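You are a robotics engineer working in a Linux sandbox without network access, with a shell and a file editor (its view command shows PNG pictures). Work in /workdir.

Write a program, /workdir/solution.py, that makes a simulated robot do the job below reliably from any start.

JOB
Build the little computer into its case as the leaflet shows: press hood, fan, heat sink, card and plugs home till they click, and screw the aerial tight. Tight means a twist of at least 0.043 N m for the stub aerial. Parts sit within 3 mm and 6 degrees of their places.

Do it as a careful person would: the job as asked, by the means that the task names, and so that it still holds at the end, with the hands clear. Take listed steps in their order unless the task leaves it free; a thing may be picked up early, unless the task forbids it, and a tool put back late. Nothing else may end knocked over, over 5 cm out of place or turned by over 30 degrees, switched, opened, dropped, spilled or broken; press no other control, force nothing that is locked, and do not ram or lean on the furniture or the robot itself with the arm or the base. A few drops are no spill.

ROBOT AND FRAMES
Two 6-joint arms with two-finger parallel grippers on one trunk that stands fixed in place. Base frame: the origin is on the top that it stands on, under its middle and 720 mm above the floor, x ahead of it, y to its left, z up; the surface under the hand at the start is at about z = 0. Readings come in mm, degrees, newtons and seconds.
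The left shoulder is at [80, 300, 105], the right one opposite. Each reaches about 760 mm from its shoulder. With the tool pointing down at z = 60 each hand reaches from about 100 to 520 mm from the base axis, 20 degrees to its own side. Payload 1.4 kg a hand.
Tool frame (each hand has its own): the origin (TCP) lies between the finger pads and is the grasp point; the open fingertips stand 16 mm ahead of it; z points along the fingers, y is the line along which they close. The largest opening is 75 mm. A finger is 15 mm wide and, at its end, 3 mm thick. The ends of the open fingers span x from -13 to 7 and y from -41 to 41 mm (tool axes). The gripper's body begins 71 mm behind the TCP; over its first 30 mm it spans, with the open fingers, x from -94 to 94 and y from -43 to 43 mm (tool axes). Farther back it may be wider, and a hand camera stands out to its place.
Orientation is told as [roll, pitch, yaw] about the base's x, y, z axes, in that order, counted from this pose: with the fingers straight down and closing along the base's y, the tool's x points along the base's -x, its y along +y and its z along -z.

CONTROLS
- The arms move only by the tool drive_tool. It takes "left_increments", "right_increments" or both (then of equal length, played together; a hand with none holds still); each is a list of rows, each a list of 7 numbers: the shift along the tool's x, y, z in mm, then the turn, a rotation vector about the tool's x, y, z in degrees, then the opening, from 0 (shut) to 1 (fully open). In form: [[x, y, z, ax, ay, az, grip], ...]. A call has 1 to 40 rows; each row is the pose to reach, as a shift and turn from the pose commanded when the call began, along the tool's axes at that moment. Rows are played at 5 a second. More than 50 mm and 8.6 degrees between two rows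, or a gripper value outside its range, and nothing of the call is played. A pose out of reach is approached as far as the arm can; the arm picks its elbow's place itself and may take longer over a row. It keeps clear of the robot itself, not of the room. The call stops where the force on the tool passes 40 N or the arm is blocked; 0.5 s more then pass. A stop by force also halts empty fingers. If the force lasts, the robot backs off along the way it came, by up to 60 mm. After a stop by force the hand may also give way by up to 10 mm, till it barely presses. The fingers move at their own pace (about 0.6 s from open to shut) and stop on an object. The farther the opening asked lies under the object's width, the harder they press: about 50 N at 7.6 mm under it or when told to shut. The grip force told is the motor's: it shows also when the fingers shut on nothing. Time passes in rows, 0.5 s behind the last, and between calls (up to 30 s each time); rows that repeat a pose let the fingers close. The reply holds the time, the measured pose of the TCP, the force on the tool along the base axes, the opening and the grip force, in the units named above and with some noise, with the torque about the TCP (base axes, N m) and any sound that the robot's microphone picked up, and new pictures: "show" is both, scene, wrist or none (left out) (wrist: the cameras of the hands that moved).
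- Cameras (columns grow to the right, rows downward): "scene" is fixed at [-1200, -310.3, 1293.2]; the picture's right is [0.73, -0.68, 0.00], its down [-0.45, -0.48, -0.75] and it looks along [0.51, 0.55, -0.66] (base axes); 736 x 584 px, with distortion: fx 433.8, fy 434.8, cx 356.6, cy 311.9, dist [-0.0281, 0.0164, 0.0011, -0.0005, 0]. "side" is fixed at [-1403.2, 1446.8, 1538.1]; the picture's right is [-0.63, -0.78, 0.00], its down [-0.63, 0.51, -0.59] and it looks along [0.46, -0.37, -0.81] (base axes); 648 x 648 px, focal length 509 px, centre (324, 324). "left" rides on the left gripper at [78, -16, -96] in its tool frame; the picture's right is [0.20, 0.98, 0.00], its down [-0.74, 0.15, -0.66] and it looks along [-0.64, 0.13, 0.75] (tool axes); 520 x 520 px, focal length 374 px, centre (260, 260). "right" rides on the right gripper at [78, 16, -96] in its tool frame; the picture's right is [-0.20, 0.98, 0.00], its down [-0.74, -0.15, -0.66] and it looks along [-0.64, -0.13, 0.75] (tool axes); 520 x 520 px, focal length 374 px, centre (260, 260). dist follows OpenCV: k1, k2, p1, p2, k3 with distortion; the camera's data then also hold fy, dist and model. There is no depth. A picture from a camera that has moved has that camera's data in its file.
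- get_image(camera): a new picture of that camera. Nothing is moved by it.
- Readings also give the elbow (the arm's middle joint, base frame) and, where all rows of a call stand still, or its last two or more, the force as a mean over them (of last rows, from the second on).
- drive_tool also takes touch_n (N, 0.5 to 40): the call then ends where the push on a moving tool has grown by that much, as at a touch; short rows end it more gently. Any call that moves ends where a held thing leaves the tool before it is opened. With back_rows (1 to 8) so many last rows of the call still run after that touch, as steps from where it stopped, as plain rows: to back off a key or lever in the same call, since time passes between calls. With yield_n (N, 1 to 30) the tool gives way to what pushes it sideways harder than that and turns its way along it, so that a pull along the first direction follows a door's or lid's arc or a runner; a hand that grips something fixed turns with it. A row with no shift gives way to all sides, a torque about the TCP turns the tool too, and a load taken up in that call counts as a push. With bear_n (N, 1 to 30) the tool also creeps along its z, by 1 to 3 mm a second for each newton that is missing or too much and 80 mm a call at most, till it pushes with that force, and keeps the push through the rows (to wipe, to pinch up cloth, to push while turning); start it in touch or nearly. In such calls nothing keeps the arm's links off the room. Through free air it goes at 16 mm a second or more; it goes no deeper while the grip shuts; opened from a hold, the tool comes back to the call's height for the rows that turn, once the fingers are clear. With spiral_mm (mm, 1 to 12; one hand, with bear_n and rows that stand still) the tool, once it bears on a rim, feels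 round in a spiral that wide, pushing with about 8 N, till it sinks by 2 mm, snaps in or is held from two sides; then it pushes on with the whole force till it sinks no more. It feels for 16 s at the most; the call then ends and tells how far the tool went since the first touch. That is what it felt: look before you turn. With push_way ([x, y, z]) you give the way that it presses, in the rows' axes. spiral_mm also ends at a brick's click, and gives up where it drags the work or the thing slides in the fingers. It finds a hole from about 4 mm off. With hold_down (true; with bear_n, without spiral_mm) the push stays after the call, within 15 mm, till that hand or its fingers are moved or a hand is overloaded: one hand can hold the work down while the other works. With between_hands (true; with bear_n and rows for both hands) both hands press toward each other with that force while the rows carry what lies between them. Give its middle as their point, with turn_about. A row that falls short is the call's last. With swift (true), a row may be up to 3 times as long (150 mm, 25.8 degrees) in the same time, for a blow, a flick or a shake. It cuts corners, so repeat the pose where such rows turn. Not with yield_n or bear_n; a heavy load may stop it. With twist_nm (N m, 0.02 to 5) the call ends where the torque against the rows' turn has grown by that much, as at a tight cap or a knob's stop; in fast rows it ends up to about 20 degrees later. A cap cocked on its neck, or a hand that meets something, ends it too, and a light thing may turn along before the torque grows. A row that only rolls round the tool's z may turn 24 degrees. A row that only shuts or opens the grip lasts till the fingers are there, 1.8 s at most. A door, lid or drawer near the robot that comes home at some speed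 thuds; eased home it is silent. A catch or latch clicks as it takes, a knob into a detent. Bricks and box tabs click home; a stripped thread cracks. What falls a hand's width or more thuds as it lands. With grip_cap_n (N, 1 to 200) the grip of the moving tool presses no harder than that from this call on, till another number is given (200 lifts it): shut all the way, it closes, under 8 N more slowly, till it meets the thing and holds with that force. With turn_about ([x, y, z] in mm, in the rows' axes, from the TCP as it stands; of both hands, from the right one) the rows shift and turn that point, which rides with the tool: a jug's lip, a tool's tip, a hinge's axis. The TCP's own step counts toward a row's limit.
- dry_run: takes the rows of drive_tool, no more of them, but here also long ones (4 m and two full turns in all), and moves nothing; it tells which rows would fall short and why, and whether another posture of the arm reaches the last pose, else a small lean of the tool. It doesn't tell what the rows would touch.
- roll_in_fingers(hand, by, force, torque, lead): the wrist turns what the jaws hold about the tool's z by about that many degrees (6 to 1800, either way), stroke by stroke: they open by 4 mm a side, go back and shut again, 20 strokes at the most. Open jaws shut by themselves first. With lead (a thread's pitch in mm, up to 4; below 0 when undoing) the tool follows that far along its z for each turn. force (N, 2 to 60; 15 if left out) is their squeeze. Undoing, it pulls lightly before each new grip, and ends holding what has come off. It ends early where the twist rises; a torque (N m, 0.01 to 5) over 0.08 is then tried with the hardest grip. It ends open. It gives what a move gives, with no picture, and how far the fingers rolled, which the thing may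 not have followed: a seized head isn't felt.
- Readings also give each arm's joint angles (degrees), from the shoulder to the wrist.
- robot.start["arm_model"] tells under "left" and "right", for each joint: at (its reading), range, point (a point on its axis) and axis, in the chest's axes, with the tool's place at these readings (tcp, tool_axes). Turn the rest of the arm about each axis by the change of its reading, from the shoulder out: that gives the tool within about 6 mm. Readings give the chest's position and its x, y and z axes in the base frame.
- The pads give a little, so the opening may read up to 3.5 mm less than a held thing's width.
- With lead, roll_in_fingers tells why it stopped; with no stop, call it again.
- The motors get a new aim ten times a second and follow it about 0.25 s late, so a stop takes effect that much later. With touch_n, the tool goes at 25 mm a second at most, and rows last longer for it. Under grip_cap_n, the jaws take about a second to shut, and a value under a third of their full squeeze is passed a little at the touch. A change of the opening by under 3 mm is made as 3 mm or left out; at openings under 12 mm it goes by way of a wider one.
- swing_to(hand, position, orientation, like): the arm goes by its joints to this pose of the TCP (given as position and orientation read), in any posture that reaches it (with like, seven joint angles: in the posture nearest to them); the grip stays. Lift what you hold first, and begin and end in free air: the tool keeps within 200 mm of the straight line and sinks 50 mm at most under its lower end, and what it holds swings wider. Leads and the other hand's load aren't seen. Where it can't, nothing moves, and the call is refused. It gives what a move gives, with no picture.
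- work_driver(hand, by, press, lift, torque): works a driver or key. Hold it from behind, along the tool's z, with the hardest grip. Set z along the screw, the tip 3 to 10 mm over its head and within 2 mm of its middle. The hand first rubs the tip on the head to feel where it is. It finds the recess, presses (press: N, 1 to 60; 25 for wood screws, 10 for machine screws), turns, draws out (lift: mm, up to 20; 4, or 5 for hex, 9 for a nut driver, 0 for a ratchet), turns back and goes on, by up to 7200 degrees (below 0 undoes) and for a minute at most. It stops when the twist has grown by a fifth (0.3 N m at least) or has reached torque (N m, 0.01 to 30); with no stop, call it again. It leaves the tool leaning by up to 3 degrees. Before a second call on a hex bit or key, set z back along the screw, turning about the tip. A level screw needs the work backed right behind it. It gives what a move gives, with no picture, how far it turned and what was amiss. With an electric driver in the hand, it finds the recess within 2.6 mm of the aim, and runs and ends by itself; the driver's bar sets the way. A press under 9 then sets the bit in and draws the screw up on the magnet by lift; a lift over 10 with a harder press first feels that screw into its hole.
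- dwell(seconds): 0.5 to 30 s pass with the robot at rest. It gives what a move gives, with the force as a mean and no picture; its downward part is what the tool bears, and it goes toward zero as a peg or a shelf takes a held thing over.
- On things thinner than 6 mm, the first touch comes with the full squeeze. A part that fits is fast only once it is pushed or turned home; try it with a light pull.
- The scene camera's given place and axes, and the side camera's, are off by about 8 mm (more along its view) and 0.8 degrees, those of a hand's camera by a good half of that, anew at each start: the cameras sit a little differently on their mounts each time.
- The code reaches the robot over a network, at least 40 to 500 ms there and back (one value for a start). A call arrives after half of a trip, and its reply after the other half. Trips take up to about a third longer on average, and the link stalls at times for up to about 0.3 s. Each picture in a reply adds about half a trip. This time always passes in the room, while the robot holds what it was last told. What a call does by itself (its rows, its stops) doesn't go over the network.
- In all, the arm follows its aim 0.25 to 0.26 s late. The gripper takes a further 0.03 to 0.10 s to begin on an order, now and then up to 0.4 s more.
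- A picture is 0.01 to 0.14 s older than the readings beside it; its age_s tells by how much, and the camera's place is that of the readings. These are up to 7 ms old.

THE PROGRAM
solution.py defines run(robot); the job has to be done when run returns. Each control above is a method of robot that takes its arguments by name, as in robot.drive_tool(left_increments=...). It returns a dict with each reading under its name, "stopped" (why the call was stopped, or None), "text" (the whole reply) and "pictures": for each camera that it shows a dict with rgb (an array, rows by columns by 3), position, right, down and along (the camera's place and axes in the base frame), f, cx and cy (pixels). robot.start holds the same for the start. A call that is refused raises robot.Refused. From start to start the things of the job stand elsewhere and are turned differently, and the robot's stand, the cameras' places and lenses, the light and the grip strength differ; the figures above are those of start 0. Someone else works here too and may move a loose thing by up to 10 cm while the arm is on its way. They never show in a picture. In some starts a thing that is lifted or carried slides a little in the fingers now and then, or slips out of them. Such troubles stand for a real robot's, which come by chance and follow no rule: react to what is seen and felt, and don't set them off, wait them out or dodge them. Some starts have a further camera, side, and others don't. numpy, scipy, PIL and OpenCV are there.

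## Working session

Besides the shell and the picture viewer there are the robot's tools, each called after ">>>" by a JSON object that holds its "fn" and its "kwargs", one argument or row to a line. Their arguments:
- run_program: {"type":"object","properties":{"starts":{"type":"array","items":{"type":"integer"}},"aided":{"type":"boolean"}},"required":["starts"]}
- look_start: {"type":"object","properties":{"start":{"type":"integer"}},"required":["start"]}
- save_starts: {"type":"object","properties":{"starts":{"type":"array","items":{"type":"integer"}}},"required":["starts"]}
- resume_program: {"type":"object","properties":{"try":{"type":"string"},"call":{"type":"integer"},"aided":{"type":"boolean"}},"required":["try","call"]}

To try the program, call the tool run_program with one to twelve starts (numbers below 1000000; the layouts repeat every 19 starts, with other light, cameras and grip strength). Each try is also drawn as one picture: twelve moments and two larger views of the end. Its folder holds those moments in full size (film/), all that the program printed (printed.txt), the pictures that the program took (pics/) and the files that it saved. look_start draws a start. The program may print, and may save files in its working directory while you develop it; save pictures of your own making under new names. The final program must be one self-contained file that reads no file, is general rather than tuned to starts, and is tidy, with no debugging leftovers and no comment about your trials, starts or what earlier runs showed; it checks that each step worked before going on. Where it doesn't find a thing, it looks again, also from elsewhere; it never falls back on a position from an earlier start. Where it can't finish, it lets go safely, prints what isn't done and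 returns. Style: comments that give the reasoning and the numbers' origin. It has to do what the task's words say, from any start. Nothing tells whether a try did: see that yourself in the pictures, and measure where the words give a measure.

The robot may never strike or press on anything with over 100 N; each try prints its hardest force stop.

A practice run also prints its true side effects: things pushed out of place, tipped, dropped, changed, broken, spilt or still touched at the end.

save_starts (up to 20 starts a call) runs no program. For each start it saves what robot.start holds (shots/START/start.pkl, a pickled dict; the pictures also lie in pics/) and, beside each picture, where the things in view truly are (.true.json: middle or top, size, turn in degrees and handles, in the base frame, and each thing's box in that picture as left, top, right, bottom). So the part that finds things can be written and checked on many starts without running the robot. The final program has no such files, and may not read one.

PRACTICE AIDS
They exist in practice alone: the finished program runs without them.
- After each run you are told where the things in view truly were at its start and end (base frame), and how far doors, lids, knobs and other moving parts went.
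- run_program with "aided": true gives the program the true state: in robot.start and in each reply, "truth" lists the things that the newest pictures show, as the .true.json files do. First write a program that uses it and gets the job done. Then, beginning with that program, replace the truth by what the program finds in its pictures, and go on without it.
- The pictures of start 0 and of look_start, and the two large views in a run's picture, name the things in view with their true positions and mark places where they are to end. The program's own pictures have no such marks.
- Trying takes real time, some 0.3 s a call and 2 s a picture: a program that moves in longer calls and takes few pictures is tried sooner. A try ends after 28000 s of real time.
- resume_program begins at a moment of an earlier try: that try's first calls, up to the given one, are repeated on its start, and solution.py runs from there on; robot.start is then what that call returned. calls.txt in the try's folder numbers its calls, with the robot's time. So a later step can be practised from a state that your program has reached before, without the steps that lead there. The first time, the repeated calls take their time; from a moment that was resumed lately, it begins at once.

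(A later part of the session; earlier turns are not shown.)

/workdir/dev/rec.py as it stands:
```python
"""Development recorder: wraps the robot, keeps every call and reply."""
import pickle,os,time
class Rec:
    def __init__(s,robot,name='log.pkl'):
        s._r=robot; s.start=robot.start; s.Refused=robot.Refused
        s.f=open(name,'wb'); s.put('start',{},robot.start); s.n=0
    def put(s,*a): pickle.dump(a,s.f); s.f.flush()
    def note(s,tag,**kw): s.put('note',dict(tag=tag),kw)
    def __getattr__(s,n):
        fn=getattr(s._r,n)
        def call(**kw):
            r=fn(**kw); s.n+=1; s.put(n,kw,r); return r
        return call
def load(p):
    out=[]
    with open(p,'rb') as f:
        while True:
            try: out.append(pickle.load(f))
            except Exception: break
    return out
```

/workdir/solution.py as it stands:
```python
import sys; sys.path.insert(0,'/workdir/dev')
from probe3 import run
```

```bash
cd /workdir; cat src/p7_job.py
```

```text
# ---------------------------------------------------------------------------------------------
# The job.

class Job(Planner):
    # Where to aim in turn, in the tool's x and y, if a part that looks lined up does not go in.
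    # Its place in the fingers is least sure along x, toward the camera.
    ASIDES = ((0, 0), (0, 0), (1, 0), (-1, 0), (0, 0.9), (0, -0.9), (1.9, 0), (-1.9, 0), (1, 1), (-1, -1), (1, -1), (-1, 1))

    def __init__(self, robot):
        super().__init__(robot)
        self.origin = None  # a plan that puts the held part back
        self.taken = None   # how the part sat in the fingers when its way in was planned
        self.tight = False

    def top_of(self, name):
        return carry(self.belief.where(name), PARTS[name].shape.sparse)[:, 2].max()

    def seat_of(self, plan):
        return self.belief.where(plan.host) @ plan.seat

    def over(self, side, goal, rise, slant=False, **options):
        self.park(OTHER[side])
        self.travel(side, self.above(side, goal, rise, slant), show="wrist", **options)

    def behold(self, side, name):
        """Measures a part and what it stands on; one of the two must be seen."""
        names = self.hosts(name) + [name]
        if not any(self.look(side, *names)):
            raise self.lose(name)

    # --- Taking a part.

    def straddle(self, part, hold):
        """Brings the open fingers down on both sides of the part."""
        side, arm, belief = hold.side, self.arms[hold.side], self.belief
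        # The fingers line up just over the part's top, where a landing's swing touches nothing.
        rise, slant, hindered = self.clearing(part, hold), self.is_loose(part), 0
        self.over(side, belief.where(part.name) @ hold.grasp, rise, slant, grip=(hold.width + self.SPARE) / WIDEST)
        for i in range(10):
            self.behold(side, part.name)
            hover = self.reach(side, raised(belief.where(part.name) @ hold.grasp, rise, slant), lean=25, margin=5)
            error = diff(belief.tool_at(side, hover), belief.where(side))
            print("  hover", error.round(2), arm.surprise.round(2))  #D
            if norm(error[:2]) > 1.8 + 0.2 * i or abs(error[2]) > 3 + 0.2 * i or norm(error[3:]) > 1.8 + 0.2 * i:
                self.land(side, hover, slant, show="wrist")
                continue
            for j in range(3):
                self.glide(side, belief.where(part.name) @ hold.grasp, show="wrist")
                self.behold(side, part.name)
                error = diff(belief.where(part.name) @ hold.grasp, belief.where(side))
                print("  down", error.round(2), arm.surprise.round(2), arm.reply[side + "_ft_force"])  #D
                if norm(error[:2]) < 2.6 + 0.4 * j + 0.1 * i and abs(error[2]) < 2.5 + 0.6 * j and norm(error[3:]) < 4:
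                    return
                if norm(error[:3]) > (5 if j else 8) or abs(error[1]) > 5:  # the hand stands on something
                    hindered += 1
                    break
            self.withdraw(side, part.name)
            if hindered > 1:
                break
        raise Trouble(f"the fingers do not get round the {part.name}")

    def check_grip(self, side):
        """The pads give, so the opening reads up to 3.5 mm less than the part's width."""
        opening = self.arms[side].opening
        if not self.hold.width - 4.2 < opening < self.hold.width + 3.5:
            raise Trouble(f"the fingers stand {opening} mm apart, for a part of {self.hold.width}")

    def pick(self, part, hold):
        side, arm, belief = hold.side, self.arms[hold.side], self.belief
        self.hold = hold
        self.straddle(part, hold)
        self.origin = Plan(0, hold, belief.parent[part.name], belief.local[part.name])
        arm.drive([arm.aim] * 2, grip=0, grip_cap_n=200, show="wrist")
        self.check_grip(side)
        belief.attach(part.name, side)
        self.held[side] = part.name
        self.stir(part.name, self.CLOSING)
        self.look(side, part.name)
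        self.glide(side, raised(belief.where(side), 25, self.origin.host == "table"), show="wrist")
        self.check_grip(side)
        self.look(side, part.name)
        print("  lifted", arm.opening, diff(inv(hold.grasp), belief.local[part.name]).round(2), arm.surprise.round(2))  #D

    def stir(self, name, spread):
        self.belief.loosen(name, self.in_fingers(name, spread))
        self.stirred.add(name)

    # --- Putting it in.

    def offset(self, part, plan):
        """Looks how far the part is from its seat, in the seat's axes; also tells whether both were seen."""
        side, root = plan.hold.side, self.root(plan.host)
        around = [name for name in ("hood", root, "board") if name == root or root == "base" and name in self.seated]
        if self.held[side]:
            self.check_grip(side)
        *place, load = self.look(side, *around, part.name)
        if False in place and True not in place:
            raise self.lose(root)
        if self.held[side] and norm(diff(self.taken, self.belief.local[part.name])[3:]) > 8:
            raise Slid(f"the {part.name} has turned in the fingers")
        error = diff(self.seat_of(plan), self.belief.where(part.name))
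        print("  offset", part.name, error.round(2), place, load, self.arms[side].surprise.round(2), self.arms[side].reply[side + "_ft_force"], self.arms[side].reply["time_s"])  #D
        return error, any(place) and load is not False

    def line_up(self, part, plan, aside):
        """Brings the held part to hang where the shoulder alone will swing it onto its place, and
        returns its height. Each landing scatters by about 0.6 mm, so it is repeated until one is good."""
        side, arm, belief = plan.hold.side, self.arms[plan.hold.side], self.belief
        hover, low, unseen = part.lead + self.HOVER, False, 0
        for i in range(16):
            (error, seen), local = self.offset(part, plan), belief.local[part.name]
            goal = flat(*belief.where(side)[:2, :2] @ aside) @ self.seat_of(plan) @ flat(z=part.lead)
            passing = flat(*belief.where(plan.host)[:2, :2] @ part.inward) @ goal
            miss = diff(goal, belief.tool_at(side, arm.swing(arm.joints, local[:3, 3], error[2] - part.lead)) @ local)
            if part.turns == ROUND:
                miss[5] = 0
            print("  miss", miss.round(2))  #D
            if seen and norm(miss[:2]) < part.play + 0.04 * i and abs(error[2] - hover) < 3 and norm(miss[3:]) < 1.2 + 0.08 * i:
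                return error[2]
            unseen += not seen
            if unseen > 3:
                raise Trouble(f"the {part.name} and its place are not both in view")
            # The first landing at a new place may be 5 mm off, so it keeps clear of everything;
            # a part that has come to rest on something, or is not seen, goes back up there.
            if low:
                ready = error[2] < hover + 3.5 and arm.push() < 6
            else:
                ready = error[2] < part.clear + 6 and norm(diff(passing, belief.where(part.name))[:2]) < 2.5 + 0.15 * i
            if seen and ready:
                joints = arm.swing(self.reach(side, (goal if low else passing) @ inv(local), 3, 3), local[:3, 3], -self.HOVER)
            else:
                joints = self.reach(side, flat(z=part.clear - part.lead) @ passing @ inv(local), 8, 4)
            low = seen and ready
            self.land(side, joints, show="wrist")
        raise Trouble(f"the {part.name} does not come to hang over its place")

    def touched(self, plan):
        """A touch may shift the base or the holder on the table."""
        if plan.host != "table":
            self.belief.loosen(self.root(plan.host), (0.3, 0.3, 0.02, 0.02, 0.02, 0.2))

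    def dip(self, plan, drop):
        """Lowers the held part by the shoulder alone: several joints would not keep in step. Where
        it meets something, each mm that is left over presses with about 0.7 N."""
        side, arm = plan.hold.side, self.arms[plan.hold.side]
        rows = [arm.swing(arm.aimed(), self.foot(side), d) for d in np.linspace(0, drop, int(drop / 3) + 2)[1:]]
        self.bear(side, rows + rows[-1:] * 2, show="wrist")
        self.touched(plan)

    def lower(self, plan, height):
        """Sinks the held part to this height over its seat at 20 mm a second, and lets it bear with about 4 N."""
        side, arm = plan.hold.side, self.arms[plan.hold.side]
        local = self.belief.local[self.held[side]]
        rows = self.line_to(side, flat(z=height - 1) @ self.seat_of(plan) @ inv(local), 4)
        self.bear(side, rows + [rows[-1] + arm.load(rows[-1], local[:3, 3], 3)] * 3, show="wrist")
        self.touched(plan)

    def press(self, plan):
        """Presses the held part straight down, harder and harder, until something clicks.
        Push fits need up to 24 N; the gears' give costs a tenth of what is asked."""
        side, arm = plan.hold.side, self.arms[plan.hold.side]
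        clicks, start = arm.clicks, arm.joints
        for low, high in ((4, 20), (20, 27), (27, 34)):
            loads = [arm.load(start, self.foot(side), force) for force in (*np.linspace(low, high, 5)[1:], high, high)]
            self.bear(side, [start + load + arm.LAG * np.clip(load, -1, 1) for load in loads])
            print("  press", high, arm.reply[side + "_ft_force"], (arm.joints - start).round(1))  #D
            if arm.clicks > clicks or arm.reply["stopped"]:
                break
        self.touched(plan)
        self.stir(self.held[side], self.PRESSED)

    def relax(self, side):
        """Takes the push off, or the hand would plunge when it lets go."""
        for _ in range(3):
            self.bear(side, [self.arms[side].joints] * 2, show="wrist")
            print("  relaxed", self.arms[side].reply[side + "_ft_force"])  #D
            if self.arms[side].push() < 6:
                break

    def insert(self, part, plan):
        """Puts the held part on its pins, socket or stud, and presses it till it clicks."""
        side, arm, belief = plan.hold.side, self.arms[plan.hold.side], self.belief
        snaps, rest = (part.clicks, part.rest) if plan.host == part.host else (False, 0)
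        self.taken = belief.local[part.name]
        self.over(side, self.seat_of(plan) @ inv(self.taken), part.clear)
        clicks = arm.clicks
        # Seen from low down, a slim upright part measures up to 1.3 mm further from the camera than it is.
        eye = carry(inv(self.taken), belief.local[side + " eye"][:3, 3])
        bias = np.interp(np.degrees(np.arctan2(eye[2], norm(eye[:2]))), (45, 66), (1.3, 0)) * (part.name in IN_HOLDER)
        for aside in np.array(self.ASIDES) - (bias, 0):
            height = self.line_up(part, plan, aside)
            self.dip(plan, height - part.lead + 6)
            error, _ = self.offset(part, plan)
            print("  DIPPED", part.name, aside, error.round(1))  #D
            if error[2] < part.caught and norm(error[:2]) < 4:
                if part.lead > 6 and error[2] > rest + 1.5:
                    self.lower(plan, rest)
                if snaps and arm.clicks == clicks:
                    self.press(plan)
                self.relax(side)
                if snaps and arm.clicks > clicks:
                    return
                # A click may go unheard. Short of it a part stands 3 mm high or more, so one that is seen down is home.
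                error, seen = self.offset(part, plan)
                if error[2] < rest + 2 and (seen or not snaps):
                    return
            print("RETRY", part.name)  #D
            self.glide(side, flat(z=part.clear - error[2]) @ belief.where(side), show="wrist")
        raise Trouble(f"the {part.name} does not go in")

    # --- Letting go.

    def withdraw(self, side, name):
        """Draws the open fingers up clear of the part."""
        tool = self.belief.where(side)
        self.glide(side, raised(tool, self.top_of(name) + 15 - carry(tool, TIPS)[2], self.is_loose(PARTS[name])), show="wrist")

    def release(self, side, host):
        arm, belief, name = self.arms[side], self.belief, self.held[side]
        belief.attach(name, host)
        belief.loosen(name, self.play_of(name) / 4)
        self.held[side] = None
        arm.drive([arm.aim] * 2, grip=(self.hold.width + 7) / WIDEST)
        self.withdraw(side, name)

    def settle(self, part, plan):
        """Lets go of a part that is home. One that has clicked is fast; the others must be seen to stay."""
        side, home = plan.hold.side, plan.seat @ flat(z=part.rest)
        self.seated.append(part.name)
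        self.release(side, part.host)
        seen = self.look(side, *self.hosts(part.name), part.name)[-1]
        error = diff(home, self.belief.local[part.name])
        print("  settled", part.name, seen, error.round(1))  #D
        if not part.clicks and (seen is False or norm(error[:3]) > 3 or norm(error[3:5 if part.turns == ROUND else 6]) > 6):
            self.seated.remove(part.name)
            raise Trouble(f"the {part.name} has not stayed in its place")
        self.belief.put(part.name, part.host, home, (0.3, 0.3, 0.2, 0.3, 0.3, 0.4))

    def stand(self, part, plan):
        """Brings the held part down on the table."""
        side, belief = plan.hold.side, self.belief
        self.over(side, self.seat_of(plan) @ inv(belief.local[part.name]), 25)
        for height in (25, 14):
            self.check_grip(side)
            self.look(side, part.name)
            self.land(side, self.reach(side, flat(z=height) @ self.seat_of(plan) @ inv(belief.local[part.name])), show="wrist")
        # With nothing else in view the table's height is in doubt by some mm, so the part is felt down.
        for depth in (2, 6, 10):
            self.lower(plan, -depth)
            print("  set down", depth, diff(self.seat_of(plan), belief.where(part.name)).round(1), self.arms[side].push())  #D
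            if diff(self.seat_of(plan), belief.where(part.name))[2] > -depth:
                break
        self.relax(side)

    def set_down(self, part, plan):
        """Leaves the held part on the table, or back in the holder."""
        (self.stand if plan.host == "table" else self.insert)(part, plan)
        self.release(plan.hold.side, plan.host)
        if plan.host == "table":
            self.stand_on_table(part.name, self.belief.where(part.name), 5)

    # --- The aerial.

    def round_aerial(self, side, yaw):
        return Hold(side, flat(0, 0, PARTS["aerial"].holds[0][2] + 2, yaw) @ DOWN @ pose(-TIPS), 10.8)

    def stroke_room(self):
        """The hand, and the yaws from and to which it can best turn round the aerial: up to 160 degrees."""
        at, options = self.belief.where("aerial"), []
        for side in self.arms:
            eases = [self.ease(PARTS["aerial"], self.round_aerial(side, yaw), at, 0, self.SPARE, self.EASY) for yaw in range(0, 360, 20)] * 2
            for first, count in itertools.product(range(18), range(2, 9)):
                least = min(eases[first:first + count + 1])
                if least > -np.inf:
                    options.append((count + least / 4, side, 20 * (first + count), 20 * first))
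        if not options:
            raise Trouble("no hand can turn round the aerial")
        return max(options)[1:]

    def stroke(self, side, grasps, squeeze):
        """One stroke clockwise with a light push, and back with open fingers. Returns the twist at
        its end; with no squeeze, that is the wrist's own friction."""
        arm, belief = self.arms[side], self.belief
        poses = [belief.where("aerial") @ grasp for grasp in grasps]
        if squeeze:
            arm.drive([arm.aim] * 2, grip=0, grip_cap_n=squeeze)
            self.check_grip(side)
        self.bear(side, [row + arm.load(row, TIPS, 3 * bool(squeeze)) for row in self.rows_through(side, poses[1:])])
        twist = arm.reply[side + "_wrist_torque"][2]
        print("  stroke", squeeze, twist, arm.opening, arm.reply[side + "_ft_force"])  #D
        self.bear(side, [arm.joints])
        arm.drive([arm.aim] * 2, grip=(self.hold.width + 11) / WIDEST)
        rows = self.rows_through(side, poses[-2::-1])
        self.play(side, rows[:1], rows[1:] + rows[-1:] * 3, show="wrist")
        belief.loosen("aerial", (0.1, 0.1, 0.4, 0.3, 0.3, 0))
        self.look(side, "base", "hood", "aerial")
        print("  back", diff(poses[0], belief.where(side)).round(1), arm.surprise.round(2), belief.local["aerial"][:3, 3].round(1))  #D
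        return twist

    def screw(self):
        """Turns the aerial down stroke by stroke; its thread has three turns. The fingers limit the
        twist: squeezing with about 24 N they slip on it at some 0.12 N m, far under what strips it."""
        side, start, end = self.stroke_room()
        grasps = [self.round_aerial(side, yaw).grasp for yaw in np.linspace(start, end, int(np.ceil((start - end) / 7)) + 1)]
        self.hold = self.round_aerial(side, start)
        self.straddle(PARTS["aerial"], self.hold)
        friction, twists = self.stroke(side, grasps, 0), []
        for turned in range(0, 7 * 360, start - end):
            twists.append(self.stroke(side, grasps, 20 if turned < 5 * 360 else 40) - friction)
            # The reading scatters by 0.015 N m: two strokes must show well over the 0.043 that is asked.
            if len(twists) > 1 and min(twists[-2:]) > 0.075:
                self.tight = True
                break
        self.withdraw(side, "aerial")
        print("SCREWED", turned, friction, np.round(twists, 2))  #D
        if not self.tight:
            raise Trouble("the aerial does not get tight")

    # --- From the first look to the last.

    def begin(self):
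        for side in self.arms:
            self.see_fingers(side, self.picture(side))
        for side in self.arms:
            self.play(side, [self.PARKED])
        self.survey()
        self.robot.mark(self, "surveyed")  #D

    def advance(self, part):
        """Brings one part from wherever it is into its place."""
        for name in self.wanted():
            if not self.merits[name] and name in ("base", "holder" if part.name in IN_HOLDER else part.name):
                raise Missing(f"the {name} is nowhere to be seen")
        for _ in range(3):
            if part.name in self.seated:
                break
            plan = self.choose(part)
            print("PLAN", part.name, plan.hold.side, plan.hold.width, plan.hold.lean, plan.host, round(plan.merit, 1))  #D
            if part.name not in self.held.values():
                self.pick(part, plan.hold)
                self.robot.mark(self, part.name[:4] + "_picked")  #D
            if plan.host == "table":
                self.set_down(part, plan)
            else:
                self.insert(part, plan)
                self.settle(part, plan)
                self.robot.mark(self, part.name[:4] + "_done")  #D
        if part.name not in self.seated:
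            raise Trouble(f"the {part.name} finds no place to be taken from")
        if part.name == "aerial":
            self.screw()

    def recover(self, keep):
        """Gets the hands out of trouble: up into free air, and empty unless they keep their load."""
        for side, arm in self.arms.items():
            name = self.held[side]
            arm.steady()
            if name:
                arm.drive([arm.aim] * 3)  # fingers that have lost their part take a moment to shut
                if arm.opening < self.hold.width - 4.2:
                    self.dropped(side)
            elif self.hold and self.hold.side == side and arm.grip < 0.01 < arm.opening - 1:
                arm.drive([arm.aim] * 2, grip=(self.hold.width + self.SPARE) / WIDEST)
            tool = self.belief.where(side)
            if tool[2, 3] < 135:
                self.play(side, self.leg(side, arm.joints, 140))
            if self.held[side] and not keep:
                self.set_down(PARTS[name], self.origin)

    def dropped(self, side):
        name, self.held[side] = self.held[side], None
        self.stand_on_table(name, self.belief.where(name), 60)
        self.merits[name] = 0.0
        self.robot.mark(self, "dropped")  #D

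    def install(self, part):
        self.hold, self.failed, trouble = None, [], None
        for _ in range(10):
            try:
                if trouble:
                    self.recover(keep=isinstance(trouble, (Missing, Slid)))
                    if isinstance(trouble, Missing) or not all(self.merits.values()):
                        self.survey()
                return self.advance(part)
            except Trouble as new:
                print(f"Trouble with the {part.name}: {new}.")
                trouble = new
                if self.hold and not isinstance(new, (Missing, Slid)):
                    self.failed.append(self.hold)
        raise Trouble(f"the {part.name} has failed ten times")

    def finish(self):
        """Leaves the hands empty and clear, as far as that can be done safely."""
        for action in (lambda: self.recover(keep=False), lambda: self.park("left"), lambda: self.park("right")):
            try:
                action()
            except Trouble as trouble:
                print(f"While clearing the hands: {trouble}.")


def run(robot):
    job = Job(robot)
    parts = [part for part in PARTS.values() if part.host]
    try:
        job.begin()
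        for part in parts:
            job.install(part)
    except Trouble as trouble:
        print(f"Giving up: {trouble}.")
    job.finish()
    undone = [f"the {part.name} is not in its place" for part in parts if part.name not in job.seated]
    undone += [] if job.tight else ["the aerial is not tight"]
    print("Not done: " + "; ".join(undone) + "." if undone else "Done: all parts are in, and the aerial is tight.")
```

```bash
cd /workdir/dev; python build.py dev; cat build.py; cat ../solution.py; cat hooks.py | head -120; cp -r ../src src_030
```

```text
"""python build.py [dev|final]"""
import glob,sys
src=''.join(open(f).read() for f in sorted(glob.glob('/workdir/src/p*.py')))
open('/workdir/dev/main.py','w').write(src)
mode=sys.argv[1] if len(sys.argv)>1 else ''
if mode=='final':
    open('/workdir/solution.py','w').write(''.join(l for l in src.splitlines(True) if not l.rstrip().endswith('#D')))
if mode=='dev':
    open('/workdir/solution.py','w').write("import sys; sys.path.insert(0,'/workdir/dev')\nfrom hooks import dev_run as run\n")
import sys; sys.path.insert(0,'/workdir/dev')
from hooks import dev_run as run
"""Development hooks: logs, overlays, truth-based finding."""
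import sys,os,time,pickle; sys.path.insert(0,'/workdir/dev')
import main
from viz import *
from rec import Rec
REAL=sys.stdout
def quiet(): sys.stdout=open('verbose.txt','w',buffering=1)
def say(*a,**k): print(*a); print(*a,file=REAL,flush=True,**k)
TRUE={'base':'case base','holder':'plug holder','board':'computer board','heat sink':'heat sink','card':'servo card','hood':'case hood','fan':'cooling fan','aerial':'stub aerial','receiver':'trackball receiver','stick':'memory stick'}
def extra(r): return [l for l in r['text'].split('\n') if not l.startswith(('left_','right_','chest','time','head','stops so far')) and 'joints allow' not in l and 'mean force' not in l]
def truth_of(r,name):
    for t in r.get('truth') or []:
        if t['name']==TRUE[name]: return t
class Log(Rec):
    def __getattr__(s,n):
        fn=Rec.__getattr__(s,n)
        def call(**kw):
            r=fn(**kw); s.last=r if 'time_s' in r else s.__dict__.get('last',r); s.dry=r['text'] if n=='dry_run' else s.__dict__.get('dry'); e=extra(r) if 'text' in r else []
            if (e and n not in('get_image','dry_run')) or r.get('stopped'): print(f'   [{s.n} {n} t={r.get("time_s")}]',r.get('stopped'),e,flush=True)
            return r
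        return call
def install(job):
    os.makedirs('ov',exist_ok=True)
    cls=type(job); see0=cls.see; look0=cls.look
    def see(self,side,picture,name,*a,**k):
        t=time.process_time(); before=self.belief.local[name]
        ok=see0(self,side,picture,name,*a,**k); _,fit,others,at=self.last
        print(f'   see {self.robot.n} {name} {fit.score:.2f} px {fit.pixels:.0f} innov',diff(at,fit.at) if fit.score else None,'own',diff(before,self.belief.local[name]),f'{time.process_time()-t:.2f}s',{True:'',False:'FAIL',None:'HIDDEN'}[ok],flush=True)
        self._items.append((PARTS[name].shape,fit.at if fit.score else at,others)); self._txt+=f'\n{name} {fit.score:.2f}'; self._pic=picture
        self.robot.note('fit',name=name,side=side,at=fit.at,score=fit.score,info=fit.info,joints=self.arms[side].joints,world=self.belief.where(name))
        return ok
    def look(self,side,*names,**k):
        self._items=[]; self._txt=f'{self.robot.n}'
        out=look0(self,side,*names,**k)
        if self._items: cv2.imwrite(f'ov/{self.robot.n:03d}.jpg',draw(self._pic,self._items,size=760,text=self._txt,pad=25),[1,92])
        return out
    cls.see=see; cls.look=look; job._items=[]; job._txt=''
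def save(job,tag):
    rob=job.robot; job.robot=None
    rep={}
    for h,a in job.arms.items(): a.robot=None; rep[h]=a.reply; a.reply=None
    st={k:v for k,v in job.__dict__.items() if k not in('last','_items','_pic')}
    pickle.dump(st,open(f'state_{rob.n:03d}_{tag}.pkl','wb'))
    job.robot=rob
    for h,a in job.arms.items(): a.robot=rob; a.reply=rep[h]
    print('STATE',rob.n,tag,'t',rob.last.get('time_s'),'cpu',round(time.process_time(),1),flush=True)
def restore(robot,path):
    job=Job.__new__(Job); job.__dict__.update(pickle.load(open(path,'rb'))); job.robot=robot
    robot.n=int(os.path.basename(path).split('_')[1])
    for a in job.arms.values():
        a.robot=robot; a.reply=dict(robot.start); a.reply['pictures']={}
    robot.last=robot.start
    return job
class Stop(Exception): pass
STOP_AT=()
def mark(self,job,tag):
    save(job,tag)
    if tag in STOP_AT: raise Stop
Log.mark=mark
def summary():
    L=open('verbose.txt').read().split('\n')
    n=lambda k: sum(l.lstrip().startswith(k) for l in L)
    out=[l[:150] for l in L if l.startswith(('Trouble','Giving','While','Not done','Done'))]
    print('plans',*[l.split()[-5][0]+l.split()[-1]+('T' if 'table' in l else '') for l in L if l.startswith('PLAN')],'| retry',*[l[6:10] for l in L if l.startswith('RETRY')],'| wide',*[l.split()[1][:4] for l in L if l.lstrip().startswith('WIDE')],'|',*out,file=REAL)
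def dev_run(robot):
    quiet(); robot=Log(robot)
    job0=main.Job.__init__
    def init(self,r): job0(self,r); install(self)
    main.Job.__init__=init
    try: main.run(robot)
    except Stop: print('Giving up: stopped for development')
    finally:
        print('END',robot.n,robot.last.get('time_s'),time.process_time(),flush=True); summary()
```

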